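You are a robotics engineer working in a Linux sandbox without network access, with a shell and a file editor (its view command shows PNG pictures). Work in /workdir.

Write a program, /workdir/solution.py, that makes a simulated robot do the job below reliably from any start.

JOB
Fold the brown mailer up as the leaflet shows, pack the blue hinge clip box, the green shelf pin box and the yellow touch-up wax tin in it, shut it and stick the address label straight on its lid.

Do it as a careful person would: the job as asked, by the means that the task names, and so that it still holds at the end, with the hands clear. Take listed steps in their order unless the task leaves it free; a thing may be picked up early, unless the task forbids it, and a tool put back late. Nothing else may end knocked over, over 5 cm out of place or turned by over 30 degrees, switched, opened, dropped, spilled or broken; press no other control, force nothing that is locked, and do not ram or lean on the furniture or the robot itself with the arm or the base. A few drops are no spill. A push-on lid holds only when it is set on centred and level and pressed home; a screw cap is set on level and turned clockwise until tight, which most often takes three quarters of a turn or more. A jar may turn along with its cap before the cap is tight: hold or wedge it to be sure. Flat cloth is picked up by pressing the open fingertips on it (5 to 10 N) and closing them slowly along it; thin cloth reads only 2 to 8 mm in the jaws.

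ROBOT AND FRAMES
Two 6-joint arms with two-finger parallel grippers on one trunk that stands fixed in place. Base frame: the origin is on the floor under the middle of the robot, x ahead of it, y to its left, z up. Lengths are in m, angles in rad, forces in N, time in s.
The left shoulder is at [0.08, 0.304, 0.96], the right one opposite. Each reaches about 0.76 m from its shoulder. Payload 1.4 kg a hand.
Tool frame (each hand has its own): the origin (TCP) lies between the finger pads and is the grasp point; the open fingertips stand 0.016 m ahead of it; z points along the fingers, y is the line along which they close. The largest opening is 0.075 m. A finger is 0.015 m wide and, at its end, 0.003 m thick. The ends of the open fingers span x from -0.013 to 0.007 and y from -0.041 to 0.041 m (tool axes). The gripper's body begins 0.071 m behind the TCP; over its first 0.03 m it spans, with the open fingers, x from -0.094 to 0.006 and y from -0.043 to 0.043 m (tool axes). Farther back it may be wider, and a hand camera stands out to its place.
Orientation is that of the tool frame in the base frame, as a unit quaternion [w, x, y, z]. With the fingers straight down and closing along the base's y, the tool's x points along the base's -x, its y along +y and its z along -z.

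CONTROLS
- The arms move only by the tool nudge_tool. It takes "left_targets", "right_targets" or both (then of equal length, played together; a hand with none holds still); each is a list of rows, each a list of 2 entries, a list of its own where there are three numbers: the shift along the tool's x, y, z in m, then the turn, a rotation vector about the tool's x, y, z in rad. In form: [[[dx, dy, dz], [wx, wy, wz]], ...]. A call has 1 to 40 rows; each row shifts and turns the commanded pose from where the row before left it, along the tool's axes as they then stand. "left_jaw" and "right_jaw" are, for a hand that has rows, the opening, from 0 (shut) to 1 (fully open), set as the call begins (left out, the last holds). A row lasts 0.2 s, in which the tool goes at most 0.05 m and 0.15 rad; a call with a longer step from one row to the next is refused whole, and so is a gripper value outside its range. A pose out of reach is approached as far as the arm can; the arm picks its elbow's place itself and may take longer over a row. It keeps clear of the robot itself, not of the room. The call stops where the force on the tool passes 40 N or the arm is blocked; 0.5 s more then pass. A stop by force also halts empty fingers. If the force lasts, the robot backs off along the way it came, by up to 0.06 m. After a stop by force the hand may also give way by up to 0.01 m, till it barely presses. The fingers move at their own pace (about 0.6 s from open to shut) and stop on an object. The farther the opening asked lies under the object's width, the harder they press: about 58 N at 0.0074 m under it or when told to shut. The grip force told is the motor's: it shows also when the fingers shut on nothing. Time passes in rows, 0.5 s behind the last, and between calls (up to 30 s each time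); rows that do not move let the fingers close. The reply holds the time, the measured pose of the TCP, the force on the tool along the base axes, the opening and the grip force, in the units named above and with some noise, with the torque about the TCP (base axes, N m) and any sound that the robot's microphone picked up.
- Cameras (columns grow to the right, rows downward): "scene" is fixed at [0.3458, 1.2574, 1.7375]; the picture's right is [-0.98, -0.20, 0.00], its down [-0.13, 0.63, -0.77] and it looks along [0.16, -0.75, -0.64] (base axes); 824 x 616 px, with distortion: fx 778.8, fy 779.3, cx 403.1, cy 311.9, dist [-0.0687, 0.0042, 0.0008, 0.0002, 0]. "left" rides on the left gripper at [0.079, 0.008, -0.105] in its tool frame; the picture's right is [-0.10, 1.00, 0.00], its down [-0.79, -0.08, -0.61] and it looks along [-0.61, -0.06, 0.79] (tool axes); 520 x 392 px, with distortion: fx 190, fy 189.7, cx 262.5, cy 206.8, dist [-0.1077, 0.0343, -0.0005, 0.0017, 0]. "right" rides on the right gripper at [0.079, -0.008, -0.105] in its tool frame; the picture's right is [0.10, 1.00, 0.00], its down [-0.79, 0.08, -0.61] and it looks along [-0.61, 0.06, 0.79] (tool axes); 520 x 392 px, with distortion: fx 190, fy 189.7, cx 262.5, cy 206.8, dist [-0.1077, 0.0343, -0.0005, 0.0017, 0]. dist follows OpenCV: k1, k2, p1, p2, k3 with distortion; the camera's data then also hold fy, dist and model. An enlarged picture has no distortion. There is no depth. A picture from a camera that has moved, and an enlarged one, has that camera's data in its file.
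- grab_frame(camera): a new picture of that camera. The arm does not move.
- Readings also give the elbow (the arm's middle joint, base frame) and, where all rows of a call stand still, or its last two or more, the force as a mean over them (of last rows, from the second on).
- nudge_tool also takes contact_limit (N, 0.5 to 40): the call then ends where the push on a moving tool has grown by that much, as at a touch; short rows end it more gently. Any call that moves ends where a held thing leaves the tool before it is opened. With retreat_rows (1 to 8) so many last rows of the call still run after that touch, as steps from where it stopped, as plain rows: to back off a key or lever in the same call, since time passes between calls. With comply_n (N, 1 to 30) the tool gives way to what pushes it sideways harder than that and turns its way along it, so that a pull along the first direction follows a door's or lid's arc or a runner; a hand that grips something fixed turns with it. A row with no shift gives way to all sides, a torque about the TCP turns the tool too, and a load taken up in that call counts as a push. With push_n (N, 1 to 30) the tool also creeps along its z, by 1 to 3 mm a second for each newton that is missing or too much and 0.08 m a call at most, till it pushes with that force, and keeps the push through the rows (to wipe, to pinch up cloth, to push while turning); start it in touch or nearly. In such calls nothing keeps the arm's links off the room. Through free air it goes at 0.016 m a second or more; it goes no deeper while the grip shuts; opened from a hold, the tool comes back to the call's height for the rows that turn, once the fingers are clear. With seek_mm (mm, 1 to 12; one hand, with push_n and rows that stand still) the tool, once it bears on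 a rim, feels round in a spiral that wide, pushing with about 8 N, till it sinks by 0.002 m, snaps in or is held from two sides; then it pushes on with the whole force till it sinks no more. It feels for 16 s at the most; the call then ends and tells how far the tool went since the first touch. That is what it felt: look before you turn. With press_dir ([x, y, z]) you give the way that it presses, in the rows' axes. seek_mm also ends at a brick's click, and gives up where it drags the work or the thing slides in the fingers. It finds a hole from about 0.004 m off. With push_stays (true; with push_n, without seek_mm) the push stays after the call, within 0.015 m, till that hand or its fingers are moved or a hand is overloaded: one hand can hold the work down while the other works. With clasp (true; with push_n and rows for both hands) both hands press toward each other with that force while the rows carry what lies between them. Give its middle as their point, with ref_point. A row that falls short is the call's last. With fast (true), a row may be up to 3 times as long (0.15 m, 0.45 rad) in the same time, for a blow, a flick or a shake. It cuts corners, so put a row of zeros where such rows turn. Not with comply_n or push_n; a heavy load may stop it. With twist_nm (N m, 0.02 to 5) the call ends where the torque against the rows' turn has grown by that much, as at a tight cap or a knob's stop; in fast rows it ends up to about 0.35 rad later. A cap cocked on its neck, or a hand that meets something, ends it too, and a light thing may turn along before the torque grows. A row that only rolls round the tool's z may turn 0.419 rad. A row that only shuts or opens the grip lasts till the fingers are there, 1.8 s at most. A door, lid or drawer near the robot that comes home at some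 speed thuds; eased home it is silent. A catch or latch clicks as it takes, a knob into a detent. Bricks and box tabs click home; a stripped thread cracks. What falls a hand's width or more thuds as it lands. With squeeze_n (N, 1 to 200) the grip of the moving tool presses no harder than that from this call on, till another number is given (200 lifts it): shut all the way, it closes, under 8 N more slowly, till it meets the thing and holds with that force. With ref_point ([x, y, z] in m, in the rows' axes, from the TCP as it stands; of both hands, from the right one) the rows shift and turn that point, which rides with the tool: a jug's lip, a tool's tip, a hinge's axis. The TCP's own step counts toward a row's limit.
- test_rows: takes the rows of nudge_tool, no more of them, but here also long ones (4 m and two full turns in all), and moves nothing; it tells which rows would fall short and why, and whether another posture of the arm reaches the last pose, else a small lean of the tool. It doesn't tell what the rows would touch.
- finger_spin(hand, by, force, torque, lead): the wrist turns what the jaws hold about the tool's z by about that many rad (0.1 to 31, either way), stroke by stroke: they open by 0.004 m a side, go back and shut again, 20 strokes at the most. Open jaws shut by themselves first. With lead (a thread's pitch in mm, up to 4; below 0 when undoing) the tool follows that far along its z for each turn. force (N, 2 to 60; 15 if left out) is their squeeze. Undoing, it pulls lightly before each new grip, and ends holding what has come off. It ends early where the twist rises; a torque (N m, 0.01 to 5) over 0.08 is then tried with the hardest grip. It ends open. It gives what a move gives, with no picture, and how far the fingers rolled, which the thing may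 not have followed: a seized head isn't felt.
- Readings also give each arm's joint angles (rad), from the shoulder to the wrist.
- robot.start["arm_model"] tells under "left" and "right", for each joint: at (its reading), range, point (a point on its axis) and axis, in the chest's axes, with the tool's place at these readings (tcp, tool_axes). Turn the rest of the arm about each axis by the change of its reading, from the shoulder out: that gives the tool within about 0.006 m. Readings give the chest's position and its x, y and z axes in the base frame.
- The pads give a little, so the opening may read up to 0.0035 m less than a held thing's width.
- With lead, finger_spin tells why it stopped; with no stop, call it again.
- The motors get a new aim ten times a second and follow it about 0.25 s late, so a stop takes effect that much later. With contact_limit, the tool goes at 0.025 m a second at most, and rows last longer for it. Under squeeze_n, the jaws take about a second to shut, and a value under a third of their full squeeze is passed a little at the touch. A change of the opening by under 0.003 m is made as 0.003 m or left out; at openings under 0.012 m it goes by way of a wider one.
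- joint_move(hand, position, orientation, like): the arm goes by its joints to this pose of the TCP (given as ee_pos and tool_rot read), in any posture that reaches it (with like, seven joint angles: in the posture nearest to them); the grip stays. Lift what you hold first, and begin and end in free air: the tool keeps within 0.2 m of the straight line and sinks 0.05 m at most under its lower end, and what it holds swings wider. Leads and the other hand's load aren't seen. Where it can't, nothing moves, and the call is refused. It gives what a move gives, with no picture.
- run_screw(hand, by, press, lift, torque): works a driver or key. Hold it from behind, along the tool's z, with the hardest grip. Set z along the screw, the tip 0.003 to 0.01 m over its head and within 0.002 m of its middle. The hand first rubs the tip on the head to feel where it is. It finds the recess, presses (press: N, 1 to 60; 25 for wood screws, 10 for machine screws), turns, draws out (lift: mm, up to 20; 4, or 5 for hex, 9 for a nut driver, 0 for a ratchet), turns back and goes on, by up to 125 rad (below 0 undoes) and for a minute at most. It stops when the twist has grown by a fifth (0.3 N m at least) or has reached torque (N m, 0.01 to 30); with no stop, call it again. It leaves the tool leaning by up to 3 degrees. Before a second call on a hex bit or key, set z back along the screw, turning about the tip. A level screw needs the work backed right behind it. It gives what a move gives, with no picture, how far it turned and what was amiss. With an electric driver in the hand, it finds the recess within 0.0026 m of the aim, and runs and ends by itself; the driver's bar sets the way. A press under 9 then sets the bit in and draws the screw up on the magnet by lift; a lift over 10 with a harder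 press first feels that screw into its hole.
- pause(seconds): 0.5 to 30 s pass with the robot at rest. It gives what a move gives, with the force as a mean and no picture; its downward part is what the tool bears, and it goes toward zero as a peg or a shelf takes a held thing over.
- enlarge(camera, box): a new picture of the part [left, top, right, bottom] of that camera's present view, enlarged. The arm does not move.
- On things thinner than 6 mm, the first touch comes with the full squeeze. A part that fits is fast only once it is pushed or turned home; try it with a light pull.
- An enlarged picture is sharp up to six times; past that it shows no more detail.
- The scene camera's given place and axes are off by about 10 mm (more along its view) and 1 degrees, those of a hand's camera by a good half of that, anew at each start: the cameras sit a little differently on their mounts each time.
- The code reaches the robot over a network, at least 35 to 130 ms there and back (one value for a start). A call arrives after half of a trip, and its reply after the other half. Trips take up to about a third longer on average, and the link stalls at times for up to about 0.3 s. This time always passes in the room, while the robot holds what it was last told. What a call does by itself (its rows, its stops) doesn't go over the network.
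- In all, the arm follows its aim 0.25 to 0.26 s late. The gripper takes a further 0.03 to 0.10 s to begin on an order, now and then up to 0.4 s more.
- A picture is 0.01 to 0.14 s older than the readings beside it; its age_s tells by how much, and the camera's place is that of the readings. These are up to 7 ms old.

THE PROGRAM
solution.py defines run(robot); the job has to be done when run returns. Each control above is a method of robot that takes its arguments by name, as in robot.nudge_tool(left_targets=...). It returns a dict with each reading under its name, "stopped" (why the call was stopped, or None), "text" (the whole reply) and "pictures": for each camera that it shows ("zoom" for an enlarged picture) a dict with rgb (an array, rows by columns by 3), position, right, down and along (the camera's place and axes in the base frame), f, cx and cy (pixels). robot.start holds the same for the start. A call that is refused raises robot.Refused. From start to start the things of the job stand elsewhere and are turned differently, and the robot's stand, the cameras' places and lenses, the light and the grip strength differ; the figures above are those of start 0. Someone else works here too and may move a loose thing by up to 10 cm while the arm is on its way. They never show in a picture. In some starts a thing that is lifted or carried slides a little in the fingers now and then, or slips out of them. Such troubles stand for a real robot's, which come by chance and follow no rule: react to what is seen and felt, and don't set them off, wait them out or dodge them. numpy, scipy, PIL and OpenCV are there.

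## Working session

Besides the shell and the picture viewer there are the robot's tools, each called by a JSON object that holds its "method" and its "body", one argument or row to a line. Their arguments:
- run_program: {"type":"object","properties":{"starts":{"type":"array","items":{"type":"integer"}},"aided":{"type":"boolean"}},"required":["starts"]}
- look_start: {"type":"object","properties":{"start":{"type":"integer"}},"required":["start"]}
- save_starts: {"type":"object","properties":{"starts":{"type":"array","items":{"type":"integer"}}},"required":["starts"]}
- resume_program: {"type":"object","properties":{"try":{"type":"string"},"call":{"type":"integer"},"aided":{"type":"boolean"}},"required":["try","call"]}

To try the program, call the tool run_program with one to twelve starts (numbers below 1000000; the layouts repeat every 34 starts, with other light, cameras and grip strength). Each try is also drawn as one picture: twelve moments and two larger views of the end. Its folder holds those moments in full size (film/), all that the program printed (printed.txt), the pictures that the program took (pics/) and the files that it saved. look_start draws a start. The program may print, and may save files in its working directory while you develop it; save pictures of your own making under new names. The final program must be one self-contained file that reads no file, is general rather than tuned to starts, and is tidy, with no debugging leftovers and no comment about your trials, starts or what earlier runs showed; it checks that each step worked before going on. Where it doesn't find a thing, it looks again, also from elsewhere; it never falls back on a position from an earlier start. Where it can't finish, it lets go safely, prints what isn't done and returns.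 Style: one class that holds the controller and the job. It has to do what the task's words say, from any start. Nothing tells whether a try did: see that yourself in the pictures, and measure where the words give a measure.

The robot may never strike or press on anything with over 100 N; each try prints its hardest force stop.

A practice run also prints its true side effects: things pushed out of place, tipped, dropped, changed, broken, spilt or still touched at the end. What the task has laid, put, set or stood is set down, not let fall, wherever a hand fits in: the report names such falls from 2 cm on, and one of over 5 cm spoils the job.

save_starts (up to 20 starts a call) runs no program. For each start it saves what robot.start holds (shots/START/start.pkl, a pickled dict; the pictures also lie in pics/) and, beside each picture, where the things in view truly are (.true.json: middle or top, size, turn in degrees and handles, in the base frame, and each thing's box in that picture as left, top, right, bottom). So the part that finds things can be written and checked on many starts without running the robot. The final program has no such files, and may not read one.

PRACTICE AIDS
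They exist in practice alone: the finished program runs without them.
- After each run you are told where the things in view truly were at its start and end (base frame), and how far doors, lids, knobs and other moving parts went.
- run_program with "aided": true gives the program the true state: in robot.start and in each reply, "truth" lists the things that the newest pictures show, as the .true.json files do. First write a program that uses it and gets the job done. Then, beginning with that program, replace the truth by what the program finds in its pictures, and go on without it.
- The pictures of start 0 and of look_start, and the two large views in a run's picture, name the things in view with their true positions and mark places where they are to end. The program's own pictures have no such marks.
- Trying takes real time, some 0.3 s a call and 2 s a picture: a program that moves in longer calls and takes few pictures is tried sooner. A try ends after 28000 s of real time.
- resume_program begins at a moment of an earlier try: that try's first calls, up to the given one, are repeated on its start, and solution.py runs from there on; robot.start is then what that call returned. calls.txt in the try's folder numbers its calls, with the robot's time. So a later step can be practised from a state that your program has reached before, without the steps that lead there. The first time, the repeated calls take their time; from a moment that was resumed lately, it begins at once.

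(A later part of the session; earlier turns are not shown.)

View /workdir/v/a.png

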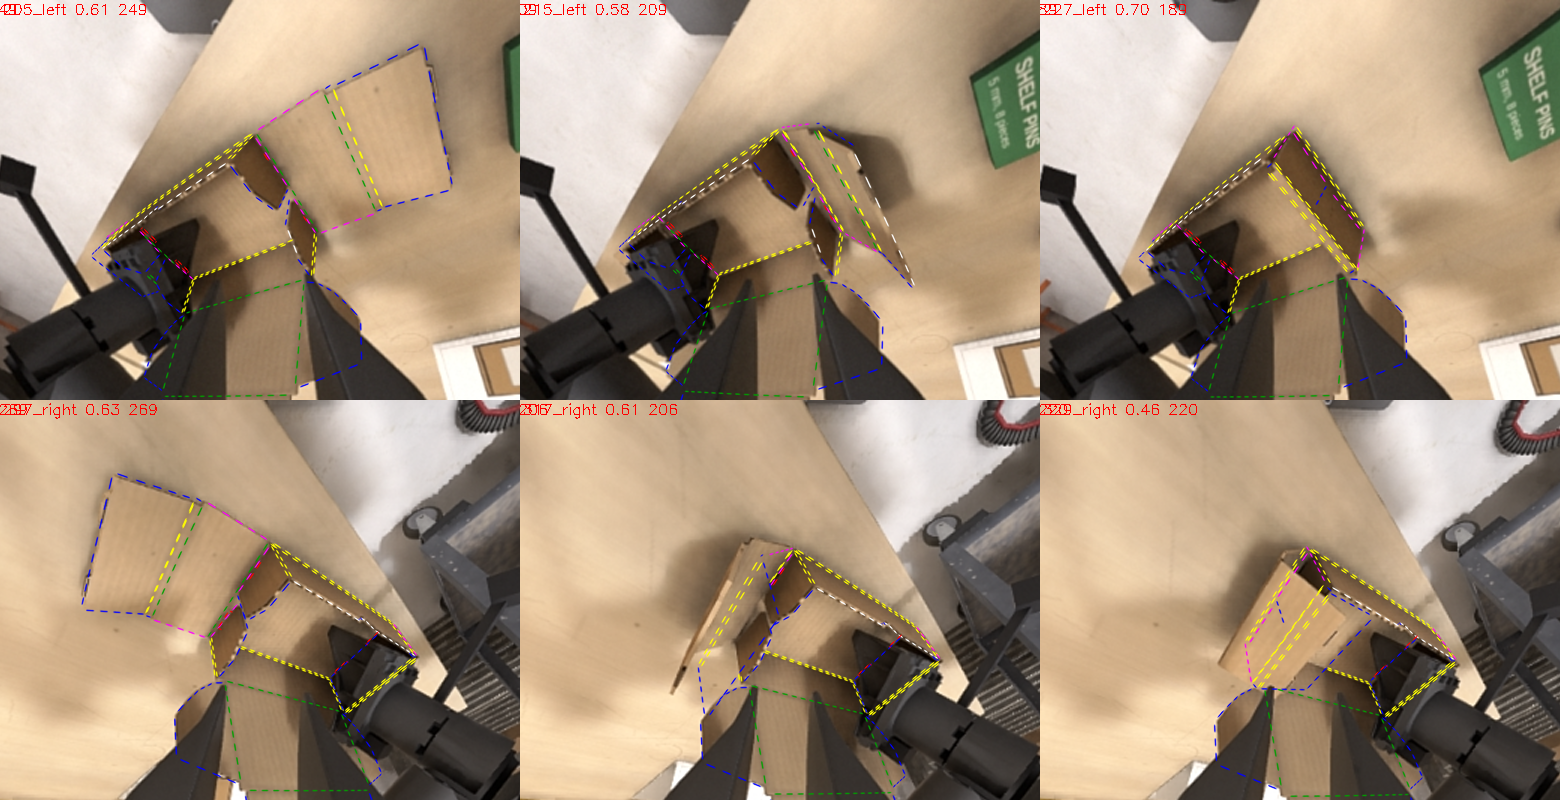

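```bash
cd /workdir && wc -l src/*.py && cat src/a_base.py src/b_mailer.py
```

```text
  141 src/a_base.py
  116 src/b_mailer.py
  215 src/c_vision.py
  292 src/d_control.py
  347 src/e_fold.py
   68 src/z_dev.py
 1179 total
"""Folds a roll-end mailer from its flat blank, packs three things in it, shuts it and labels it.

The box frame lies on the bench under the middle of the mailer's base: X to the right seen from the front wall,
Y toward the lid, Z up. Lengths are in m, forces in N, fold angles and headings in degrees.
"""
from types import SimpleNamespace

import cv2
import numpy as np
from scipy.optimize import least_squares
from scipy.spatial.transform import Rotation

HANDS = ('left', 'right')
SIDE = {'left': -1, 'right': 1}
OTHER = {'left': 'right', 'right': 'left'}
BENCH = 0.74
CARD = 0.003
OPENING = 0.075
TIP = np.array([-0.001, 0, 0.016])
JOINTS = [0, 1, 3, 4, 5, 6]
STIFFNESS = np.array([80, 80, 80, 10, 10, 10.0])
FLEX = np.array([3.3, 0.4, 1.8, 6, 5.5, 6]) * 1e-3
FRICTION_LAG = np.array([4, 13, 7, 6, 7, 7]) * 1e-3
STRAIGHTEST = 0.7
UP = np.array([0, 0, 1.0])


# ---------------------------------------------------------------- poses

def unit(v):
    v = np.asarray(v, float)
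    return v / np.linalg.norm(v)


def cos_sin(deg):
    return np.cos(np.radians(deg)), np.sin(np.radians(deg))


def rexp(w):
    return cv2.Rodrigues(np.asarray(w, float).reshape(3, 1))[0]


def rlog(R):
    return Rotation.from_matrix(R).as_rotvec()


def turn_z(deg):
    return rexp([0, 0, np.radians(deg)])


def pose(R=np.eye(3), p=(0, 0, 0)):
    M = np.eye(4)
    M[:3, :3], M[:3, 3] = R, p
    return M


def on_bench(x, y, heading):
    return pose(turn_z(heading), [x, y, BENCH])


def heading_of(M):
    return np.degrees(np.arctan2(M[1, 0], M[0, 0]))


def wrap(deg, period=360):
    return (deg + period / 2) % period - period / 2


def inverse(M):
    return pose(M[:3, :3].T, -M[:3, :3].T @ M[:3, 3])


def apply(M, points):
    return np.asarray(points, float) @ M[:3, :3].T + M[:3, 3]


def nearest_rotation(A):
    U, _, V = np.linalg.svd(A)
    return U @ V


def axes(z, x):
    """The rotation with this z axis whose x axis is nearest to x."""
    z = unit(z)
    x = unit(np.asarray(x, float) - z * np.dot(x, z))
    return np.column_stack([x, np.cross(z, x), z])


def lean(toward, tilt):
    """A direction that points down and leans by tilt toward the given heading."""
    (ca, sa), (ct, st) = cos_sin(toward), cos_sin(tilt)
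    return np.array([st * ca, st * sa, -ct])


def tip_at(p, R, point=TIP):
    return pose(R, np.asarray(p, float) - R @ point)


def between(A, B, s):
    R = A[:3, :3] @ rexp(s * rlog(A[:3, :3].T @ B[:3, :3]))
    return tip_at((1 - s) * apply(A, TIP) + s * apply(B, TIP), R)


def gap(A, B):
    """How far the fingertip goes and the tool turns from one pose to the other."""
    return np.linalg.norm(apply(A, TIP) - apply(B, TIP)), np.linalg.norm(rlog(A[:3, :3].T @ B[:3, :3]))


# ---------------------------------------------------------------- arm model

def arm_model(data, chest):
    return SimpleNamespace(
        at=np.array(data['at'])[JOINTS], limits=np.array(data['range'])[JOINTS],
        points=np.array(data['point'])[JOINTS] + chest, axes=np.array([unit(data['axis'][j]) for j in JOINTS]),
        tool=pose(nearest_rotation(np.array(data['tool_axes']).T), np.array(data['tcp']) + chest))


def forward(model, q):
    """The tool's pose, its Jacobian and the joints' places."""
    G, places, directions = np.eye(4), np.zeros((6, 3)), np.zeros((6, 3))
    for i in range(6):
        places[i], directions[i] = G[:3, :3] @ model.points[i] + G[:3, 3], G[:3, :3] @ model.axes[i]
        R = rexp(model.axes[i] * (q[i] - model.at[i]))
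        G = G @ pose(R, model.points[i] - R @ model.points[i])
    M = G @ model.tool
    return M, np.vstack([np.cross(directions, M[:3, 3] - places).T, directions.T]), places


def solve_joints(model, M, q, margin=0.0):
    """Joint angles near q for the pose M, and the error that is left."""
    for _ in range(40):
        F, J, _ = forward(model, q)
        e = np.r_[M[:3, 3] - F[:3, 3], 0.2 * rlog(M[:3, :3] @ F[:3, :3].T)]
        if np.abs(e).max() < 1e-4:
            break
        J[3:] *= 0.2
        d = np.linalg.solve(J.T @ J + 1e-4 * np.eye(6), J.T @ e)
        q = np.clip(q + d * min(1, 0.5 / np.abs(d).max()), model.limits[:, 0] + margin, model.limits[:, 1] - margin)
    return q, np.linalg.norm(e)


# ---------------------------------------------------------------- the mailer

WALL_Y, EAR_X, OUTER_X, TOP_X, INNER_X, RIM_X = 0.0555, 0.0947, 0.0982, 0.1574, 0.1642, 0.221
LID_Y, WING_X, TUCK_Y = 0.1145, 0.087, 0.222
WALL_HEIGHT = 0.061


def mirrored(outline):
    return [(-x, y) for x, y in outline][::-1]


def rounded(cx, cy, r, first, last, n):
    return [(cx + r * np.cos(a), cy + r * np.sin(a)) for a in np.radians(np.linspace(first, last, n))]


def cut_panels():
    """Each panel's parent, a point on its crease, the crease's axis and its outline in the flat blank."""
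    def both(half):
        return half + mirrored(half)
    table = {
        'base': (None, None, None, both([(OUTER_X, -WALL_Y), (OUTER_X, WALL_Y)])),
        'front wall': ('base', (0, -WALL_Y), (-1, 0),
                       both(rounded(0, -0.114, 0.0105, 70, 0, 3) + [(EAR_X, -0.114), (EAR_X, -WALL_Y)])),
        'back wall': ('base', (0, WALL_Y), (1, 0), both([(EAR_X, WALL_Y), (EAR_X, LID_Y)])),
        'lid': ('back wall', (0, LID_Y), (1, 0), both([(WING_X, LID_Y), (WING_X, TUCK_Y)])),
        'tuck flap': ('lid', (0, TUCK_Y), (1, 0), both([(0.0825, TUCK_Y)] + rounded(0.0585, 0.252, 0.024, 0, 90, 5)))}
    ear = [(EAR_X, 0.0587), (0.147, 0.0587), (0.147, 0.097), (0.124, 0.111), (EAR_X, 0.1125)]
    wing = [(WING_X, 0.117), (0.1, 0.121), (0.115, 0.133), (0.128, 0.149), (0.137, 0.162), (0.137, 0.198),
            (WING_X, 0.216)]
    for hand, s in SIDE.items():
        for name, parent, x, outline in (
                ('front ear', 'front wall', EAR_X, [(x, -y) for x, y in ear][::-1]),
                ('back ear', 'back wall', EAR_X, ear),
                ('outer wall', 'base', OUTER_X, [(OUTER_X, -0.057), (TOP_X, -0.057), (TOP_X, 0.057), (OUTER_X, 0.057)]),
                ('wall top', f'{hand} outer wall', TOP_X,
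                 [(TOP_X, -0.055), (INNER_X, -0.055), (INNER_X, 0.055), (TOP_X, 0.055)]),
                ('inner wall', f'{hand} wall top', INNER_X,
                 [(INNER_X, -0.0535), (RIM_X, -0.05), (RIM_X, 0.05), (INNER_X, 0.0535)]),
                ('wing', 'lid', WING_X, wing)):
            table[f'{hand} {name}'] = (parent, (s * x, 0), (0, -s), outline if s > 0 else mirrored(outline))
    return {name: SimpleNamespace(parent=row[0], point=row[1], axis=row[2], outline=row[3])
            for name, row in table.items()}


PANELS = cut_panels()
NAMES = list(PANELS)
CUT, CREASE, SLOT, SLIT, FOLD, FLUTES = range(6)


def carried_by(name):
    return [] if name == 'base' else carried_by(PANELS[name].parent) + [name]


def panel_frames(angles):
    """Where each panel's part of the flat blank lies in the box frame at these fold angles."""
    frames = {'base': np.eye(4)}
    for name in NAMES[1:]:
        panel = PANELS[name]
        R, p = rexp(np.radians(angles.get(name, 0)) * np.array([*panel.axis, 0])), np.array([*panel.point, CARD / 2])
        frames[name] = frames[panel.parent] @ pose(R, p - R @ p)
    return frames


def rim_pieces(step=0.012):
    """The panels' rims in short pieces: each one's panel, ends, kind and the panel beyond it."""
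    rows = []

    def add(panel, a, b, kind, beyond=-1):
        n = max(1, round(np.linalg.norm(np.subtract(b, a)) / step))
        points = np.linspace(a, b, n + 1)
        rows.extend((panel, *points[i], *points[i + 1], kind, beyond) for i in range(n))

    def on_crease(panel, ends):
        return all(abs((x - panel.point[0]) * panel.axis[1] - (y - panel.point[1]) * panel.axis[0]) < 1e-5
                   for x, y in ends)

    for k, (name, panel) in enumerate(PANELS.items()):
        for ends in zip(panel.outline, panel.outline[1:] + panel.outline[:1]):
            children = [j for j, p in enumerate(PANELS.values()) if p.parent == name and on_crease(p, ends)]
            if panel.parent and on_crease(panel, ends):
                add(k, *ends, CREASE, NAMES.index(panel.parent))
            elif children:
                add(k, *ends, CREASE, children[0])
            elif np.linalg.norm(np.subtract(*ends)) > 0.004:
                add(k, *ends, SLIT if all(abs(x) < 0.158 and 0.056 < abs(y) < 0.059 for x, y in ends) else CUT)
    for sx in (1, -1):
        for sy in (1, -1):
            slot = [(sx * x, sy * y) for x, y in ((0.089, 0.0175), (0.089, 0.041), (0.094, 0.041), (0.094, 0.0175))]
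            slot = slot[::sx * sy]
            for ends in zip(slot, slot[1:] + slot[:1]):
                add(0, *ends, SLOT)
    rows = np.array(rows)
    a, b = rows[:, 1:3], rows[:, 3:5]
    along = (b - a) / np.linalg.norm(b - a, axis=1)[:, None]
    return SimpleNamespace(panel=rows[:, 0].astype(int), a=a, b=b, outward=np.c_[along[:, 1], -along[:, 0]],
                           kind=rows[:, 5].astype(int), beyond=rows[:, 6].astype(int))


RIMS = rim_pieces()
HULLS = [cv2.convexHull(np.float32(p.outline))[:, 0].astype(float) for p in PANELS.values()]
CARRIES = {hinge: np.array([hinge in carried_by(n) for n in NAMES]) for hinge in NAMES[1:]}


def behind_card(points, eye, frames):
    """Which points lie behind a panel, seen from the eye."""
    hidden = np.zeros(len(points), bool)
    for frame, hull in zip(frames, HULLS):
        p, e = (apply(inverse(frame), x) - UP * CARD / 2 for x in (points, eye))
        k = np.nonzero((p[:, 2] * e[2] < 0) & (np.abs(p[:, 2]) > 0.002))[0]
        x = p[k, :2] + (e[:2] - p[k, :2]) * (p[k, 2] / (p[k, 2] - e[2]))[:, None]
        d = np.roll(hull, -1, 0) - hull
        d /= np.linalg.norm(d, axis=1)[:, None]
        hidden[k] |= (d[:, 0] * (x[:, None, 1] - hull[:, 1]) - d[:, 1] * (x[:, None, 0] - hull[:, 0]) > -0.001).all(1)
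    return hidden
```

```bash
cd /workdir && cat src/d_control.py
```

```text
# Where the right hand holds the base down while a wall is folded: out, y and the fingers' attitude.
WALL_HOLDS = {'back wall': (-0.01, -0.03, (80, 46, 80)), 'front wall': (0.035, 0.026, (30, 23, 88))}
# The wall's angle, the ear's angle and the fingers' slant while a wall is turned up; last, where it is let go.
WALL_STAGES = {'back wall': ((0, 42, 0), (45, 36, 10), (72, 18, 30), (92, 0, 35), (98, -13, 39), (66, 2, 37)),
               'front wall': ((0, 42, -10), (35, 38, 20), (60, 24, 42), (88, 2, 52), (100, -11, 50), (68, 0, 55))}

# The pushing finger's attitude (toward, tilt, roll) by the angle of the flap that it pushes.
FRONT_PUSH = ((20, 65, 25, 90), (60, 60, 32, 90), (90, 58, 42, 85), (105, 55, 45, 55), (120, 52, 45, 15),
              (135, 50, 45, -10), (150, 45, 44, -20))


def scheduled(table, at):
    first, *others = np.transpose(table)
    return [np.interp(at, first, column) for column in others]


class Unfinished(Exception):
    """A step could not be done."""


class MailerJob:
    """The two arms' controller and the job that it does."""

    def __init__(self, robot):
        self.robot, self.reading = robot, robot.start
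        self.arms = {}
        for hand in HANDS:
            model = arm_model(robot.start['arm_model'][hand], np.array(robot.start['chest position']))
            self.arms[hand] = SimpleNamespace(model=model, offset=np.zeros(6), mount=np.eye(4), jaw=1.0)
            self.adopt(hand)
        self.scene_error = np.eye(4)
        self.box, self.angles = None, dict.fromkeys(NAMES[1:], 0.0)
        self.sightings, self.survey, self.clicks = [], [], 0

    # ------------------------------------------------------------ moving

    def call(self, control, **arguments):
        reply = getattr(self.robot, control)(**arguments)
        if 'left_ee_pos' in reply:
            self.reading = reply
        self.clicks += sum(line.count('click') for line in reply['text'].splitlines() if line.startswith('heard'))
        return reply

    def read_joints(self, hand):
        return np.array(self.reading[f'{hand}_joint angles'])[JOINTS]

    def read_pose(self, hand):
        w, x, y, z = self.reading[f'{hand}_tool_rot']
        return pose(Rotation.from_quat([x, y, z, w]).as_matrix(), self.reading[f'{hand}_ee_pos'])

    def correction(self, hand, q, offset):
        """What turns a pose reckoned from the motors into the true one."""
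        model = self.arms[hand].model
        return forward(model, q + offset)[0] @ inverse(forward(model, q)[0])

    def torques(self, hand):
        """The joints' outside load, from how far they stand off their command."""
        arm, q = self.arms[hand], self.read_joints(hand)
        return STIFFNESS * (solve_joints(arm.model, arm.sent, q)[0] - q - arm.lag)

    def true_pose(self, hand):
        offset = self.arms[hand].offset - FLEX * self.torques(hand)
        return self.correction(hand, self.read_joints(hand), offset) @ self.read_pose(hand)

    def felt(self, hand):
        """The force with which the fingertip pushes."""
        M, J, _ = forward(self.arms[hand].model, self.read_joints(hand))
        J = J[:3] + np.cross(J[3:].T, M[:3, :3] @ TIP).T
        trust = 1 / (STIFFNESS * FRICTION_LAG)
        return np.linalg.lstsq(J.T * trust[:, None], trust * self.torques(hand), rcond=None)[0]

    def adopt(self, hand):
        """Takes the hand's present pose as its aim, as the robot does after a stop."""
        arm = self.arms[hand]
        arm.sent, arm.lag, arm.force, arm.adrift = self.read_pose(hand), np.zeros(6), np.zeros(3), True
        arm.aim, arm.q = self.true_pose(hand), self.read_joints(hand) + arm.offset

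    def command_for(self, hand, aim, force):
        """The pose to ask for so that the soft, sticky joints bring the fingertip to the aim and push with the force."""
        arm = self.arms[hand]
        q, _ = solve_joints(arm.model, aim, arm.q)
        arm.lag = np.clip(arm.lag + 4 * (q - arm.q), -FRICTION_LAG, FRICTION_LAG)
        arm.q, arm.aim, arm.force = q, aim, force
        torque = forward(arm.model, q)[1].T @ np.r_[force, np.cross(aim[:3, :3] @ TIP, force)]
        asked = q - arm.offset + torque * (1 / STIFFNESS + FLEX) + arm.lag
        return forward(arm.model, np.clip(asked, arm.model.limits[:, 0] + 0.01, arm.model.limits[:, 1] - 0.01))[0]

    def go(self, paths, speed=0.22, jaws=None, still=0, **options):
        """Plays a path of poses, or of poses with forces, for each hand named. Tells whether it ran to its end."""
        jaws, steps = jaws or {}, {}
        for hand in {**paths, **jaws}:
            arm, path = self.arms[hand], paths.get(hand, [])
            steps[hand] = [(arm.aim, arm.force)] + [(w, np.zeros(3)) if isinstance(w, np.ndarray) else w for w in path]
        legs = max(2, *map(len, steps.values()))
        steps = {hand: s + s[-1:] * (legs - len(s)) for hand, s in steps.items()}
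        commands = {hand: [self.arms[hand].sent] for hand in steps}
        for i in range(legs - 1):
            need = max(max(far / speed, turn / 0.68, np.linalg.norm(s[i + 1][1] - s[i][1]) / 20)
                       for s in steps.values() for far, turn in [gap(s[i][0], s[i + 1][0])])
            count = max(1, int(np.ceil(need / 0.2 - 1e-6)))
            for u in np.arange(1, count + 1) / count:
                wanted = {hand: self.command_for(hand, between(s[i][0], s[i + 1][0], u),
                                                 (1 - u) * s[i][1] + u * s[i + 1][1]) for hand, s in steps.items()}
                parts = max(int(max((far + 0.016 * turn) / 0.049, turn / 0.148)) + 1
                            for hand in steps for far, turn in [gap(commands[hand][-1], wanted[hand])])
                for hand, c in commands.items():
                    c += [between(c[-1], wanted[hand], (k + 1) / parts) for k in range(parts)]
        return self.send({hand: c + c[-1:] * still for hand, c in commands.items()}, jaws, options)

    def send(self, commands, jaws, options):
        for first in range(0, len(next(iter(commands.values()))) - 1, 40):
            arguments = dict(options)
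            for hand, c in commands.items():
                c = c[first:first + 41]
                shifts = [inverse(a) @ b for a, b in zip(c, c[1:])]
                arguments[f'{hand}_targets'] = [[d[:3, 3].tolist(), rlog(d[:3, :3]).tolist()] for d in shifts]
                self.arms[hand].sent = c[-1]
                if hand in jaws and first == 0:
                    arguments[f'{hand}_jaw'] = self.arms[hand].jaw = float(np.clip(jaws[hand], 0, 1))
            reply = self.call('nudge_tool', **arguments)
            short = [hand for hand in HANDS if reply['stopped'] or f'{hand} hand out of reach' in reply['text']]
            if short:
                holding = {hand: [(arm.aim, arm.force)] for hand, arm in self.arms.items()
                           if hand in short and hand not in commands and arm.force.any()}
                for hand in HANDS:
                    if hand in short:
                        self.adopt(hand)
                    elif hand in commands and first + 41 < len(commands[hand]):
                        sent = self.arms[hand].sent
                        self.adopt(hand)
                        self.arms[hand].sent = sent
                if holding:
                    self.go(holding)
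                return False
        return True

    def anchor(self, hand):
        """In free air: gives the robot an absolute aim again after a stop has left it in doubt."""
        arm = self.arms[hand]
        if arm.adrift:
            x, y, z, w = Rotation.from_matrix(arm.sent[:3, :3]).as_quat().tolist()
            self.call('joint_move', hand=hand, position=arm.sent[:3, 3].tolist(), orientation=[w, x, y, z])
            arm.adrift = False

    def wait(self, seconds):
        self.call('pause', seconds=float(seconds))

    def within_reach(self, hand, aim):
        """The aim, leant away from the shoulder about its fingertip as far as the arm's length asks for."""
        model, tip = self.arms[hand].model, apply(aim, TIP)
        across = np.cross(unit((tip - model.points[0]) * [1, 1, 0]), UP)
        q = model.at
        for _ in range(12):
            q, error = solve_joints(model, aim, np.where(np.arange(6) == 2, np.maximum(q, 0.7), q))
            lack = 0.52 * (np.cos(q[2] / 2) - np.cos(STRAIGHTEST / 2)) + error
            if lack < 0.001:
                break
            aim = tip_at(tip, rexp(across * min(lack / 0.25, 0.15)) @ aim[:3, :3])
        return aim

    def settle(self, hands, most=10, rounds=3, close=0.002, along=(1, 1, 1)):
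        """Takes up the load that keeps the fingertips off their aims. Tells how far off they still are."""
        counted = self.box[:3, :3] * along @ self.box[:3, :3].T
        for left in range(rounds, -1, -1):
            off = {hand: counted @ (apply(self.arms[hand].aim, TIP) - apply(self.true_pose(hand), TIP)) for hand in hands}
            worst = max(map(np.linalg.norm, off.values()))
            if worst < close or not left:
                return worst
            paths = {}
            for hand in hands:
                arm = self.arms[hand]
                M, J, _ = forward(arm.model, arm.q)
                J = J[:3] + np.cross(J[3:].T, M[:3, :3] @ TIP).T
                more = counted @ np.linalg.solve(J * (1 / STIFFNESS + FLEX) @ J.T, off[hand])
                paths[hand] = [(arm.aim, np.clip(arm.force + more, np.minimum(arm.force, -most), np.maximum(arm.force, most)))]
            self.go(paths, still=1)

    # ------------------------------------------------------------ seeing

    def view_of(self, camera, picture):
        view = make_view(picture)
        view.camera = camera
        if camera in HANDS:
            view.q, view.sag = self.read_joints(camera), FLEX * self.torques(camera) * self.arms[camera].force.any()
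        return self.corrected(view)

    def corrected(self, view):
        if view.camera in HANDS:
            arm = self.arms[view.camera]
            view.pose = view.prior = self.correction(view.camera, view.q, arm.offset - view.sag) @ view.told @ arm.mount
        else:
            view.pose = view.prior = self.scene_error @ view.told
        return view

    def look(self, camera):
        return self.view_of(camera, self.call('grab_frame', camera=camera)['pictures'][camera])

    def track(self, spans=None, cameras=HANDS):
        """Brings the box's pose and the angles of the creases named up to date from new pictures."""
        fit = measure_mailer([self.look(c) for c in cameras], self.box, self.angles, spans or {})
        if fit.score > 0.42:
            self.box, self.angles = fit.box, fit.angles
        return fit

    def recognise(self, guesses, free, cameras):
        """Takes up the one of the guessed sets of fold angles that fits new pictures best, refined."""
        views = [self.look(c) for c in cameras]
        fit = max((fit_mailer(views, self.box, {**self.angles, **guess}, free, (0.008, 0.06)) for guess in guesses),
                  key=evidence)
        self.box, self.angles = fit.box, fit.angles
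        return fit

    def note_sighting(self, view, slack):
        """Measures where a hand's camera stands to the flat blank."""
        fit = fit_mailer([view], self.box, {}, box_slack=(1e-5, 1e-5), camera_slack=slack)
        if fit.score < 0.5:
            fit = locate_blank(view)
            view.prior = self.box @ inverse(fit.box) @ fit.poses[0]
            if gap(view.prior, view.told)[1] > 0.3:
                return
        else:
            view.prior = fit.poses[0]
        fit = fit_mailer([view], self.box, {}, box_slack=(1e-5, 1e-5), camera_slack=(0.05, 0.2), widths=(3, 2, 1.5, 1.5))
        if fit.score > 0.48 and fit.count > 60:
            lever = apply(view.pose, [0, 0, 0.15]) - view.pose[:3, 3]
            swing = np.block([[np.eye(3), np.cross(np.eye(3), lever).T * -1], [np.zeros((3, 3)), np.eye(3)]])
            doubt = fit.covariance[3:, 3:] + swing @ np.diag(np.repeat([0.0007, 0.002], 3) ** 2) @ swing.T
            self.sightings.append(SimpleNamespace(hand=view.camera, q=view.q, told=view.told, box=self.box, pose=view.pose,
                                                  weight=np.linalg.inv(np.linalg.cholesky(doubt))))

    def solve_calibration(self):
        """Finds the joints' offsets, the cameras' mounting errors and the blank's pose that explain the sightings."""
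        spread = np.r_[np.tile([0.01, 0.015, 0.02, 0.04, 0.04, 0.04, 0.006, 0.006, 0.008, 0.012, 0.012, 0.012], 2),
                       0.1, 0.1, 0.5]

        def unpack(x):
            hands = {hand: (p[:6], pose(rexp(p[9:]), p[6:9])) for hand, p in zip(HANDS, x[:24].reshape(2, 12))}
            return hands, pose(rexp(UP * x[26]) @ self.box[:3, :3], self.box[:3, 3] + [*x[24:26], 0])

        def misfits(x):
            hands, box = unpack(x)
            out = []
            for s in self.sightings:
                offset, mount = hands[s.hand]
                camera = s.box @ inverse(box) @ self.correction(s.hand, s.q, offset) @ s.told @ mount
                out.append(s.weight @ np.r_[camera[:3, 3] - s.pose[:3, 3], rlog(camera[:3, :3] @ s.pose[:3, :3].T)])
            return np.array(out)

        x = np.zeros(27)
        while self.sightings:
            x = least_squares(lambda x: np.r_[misfits(x).ravel(), x / spread], x, x_scale=spread, loss='soft_l1',
                              f_scale=2, max_nfev=15, ftol=1e-4).x
            errors = np.linalg.norm(misfits(x), axis=1)
            if errors.max() < 7:
                break
            del self.sightings[errors.argmax()]
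        hands, self.box = unpack(x)
        for hand, arm in self.arms.items():
            arm.q = arm.q - arm.offset + hands[hand][0]
            arm.offset, arm.mount = hands[hand]
            arm.aim = forward(arm.model, arm.q)[0]
        self.misfit = errors

    def find_blank(self, views):
        fits = [locate_blank(view) for view in views]
        support = [sum((g.score - 0.3) * g.count for g in fits if np.less(gap(f.box, g.box), (0.07, 0.2)).all())
                   + 0.1 * f.score * f.count for f in fits]
        best = fits[int(np.argmax(support))]
        return best.box if best.score > 0.48 and best.count > 100 else None

    def survey_pose(self, hand, middle, toward, tilt, roll, x, out, height):
        s = -SIDE[hand]
        R = axes(lean(-s * toward, tilt), turn_z(s * roll) @ [-1, 0, 0])
        return tip_at([x, middle + s * out, BENCH + height], R)

    def calibrate(self):
        self.box = self.find_blank([self.view_of(c, p) for c, p in self.robot.start['pictures'].items()])
        x, middle = 0.41, np.clip(self.box[1, 3], -0.05, 0.1)
        for hand in HANDS:
            self.anchor(hand)
        stations = ((0, 10, 0, 0.03, 0.22, 0.22), (0, 0, -70, -0.03, 0.18, 0.15), (90, 35, -60, 0, 0.1, 0.12),
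                    (90, 42, 0, 0.02, 0.08, 0.12), (0, 5, 25, 0.0, 0.12, 0.13), (20, 35, 0, 0.1, 0.11, 0.2),
                    (0, 10, -25, 0.03, 0.3, 0.2))
        for i, (toward, tilt, roll, dx, out, height) in enumerate(stations):
            self.go({hand: [self.survey_pose(hand, middle, toward, tilt, roll, x + dx, out, height)] for hand in HANDS},
                    still=2)
            for hand in HANDS:
                view = self.look(hand)
                self.survey.append(view)
                self.note_sighting(view, (0.015, 0.06) if i < 2 else (0.008, 0.03))
            self.solve_calibration()
```

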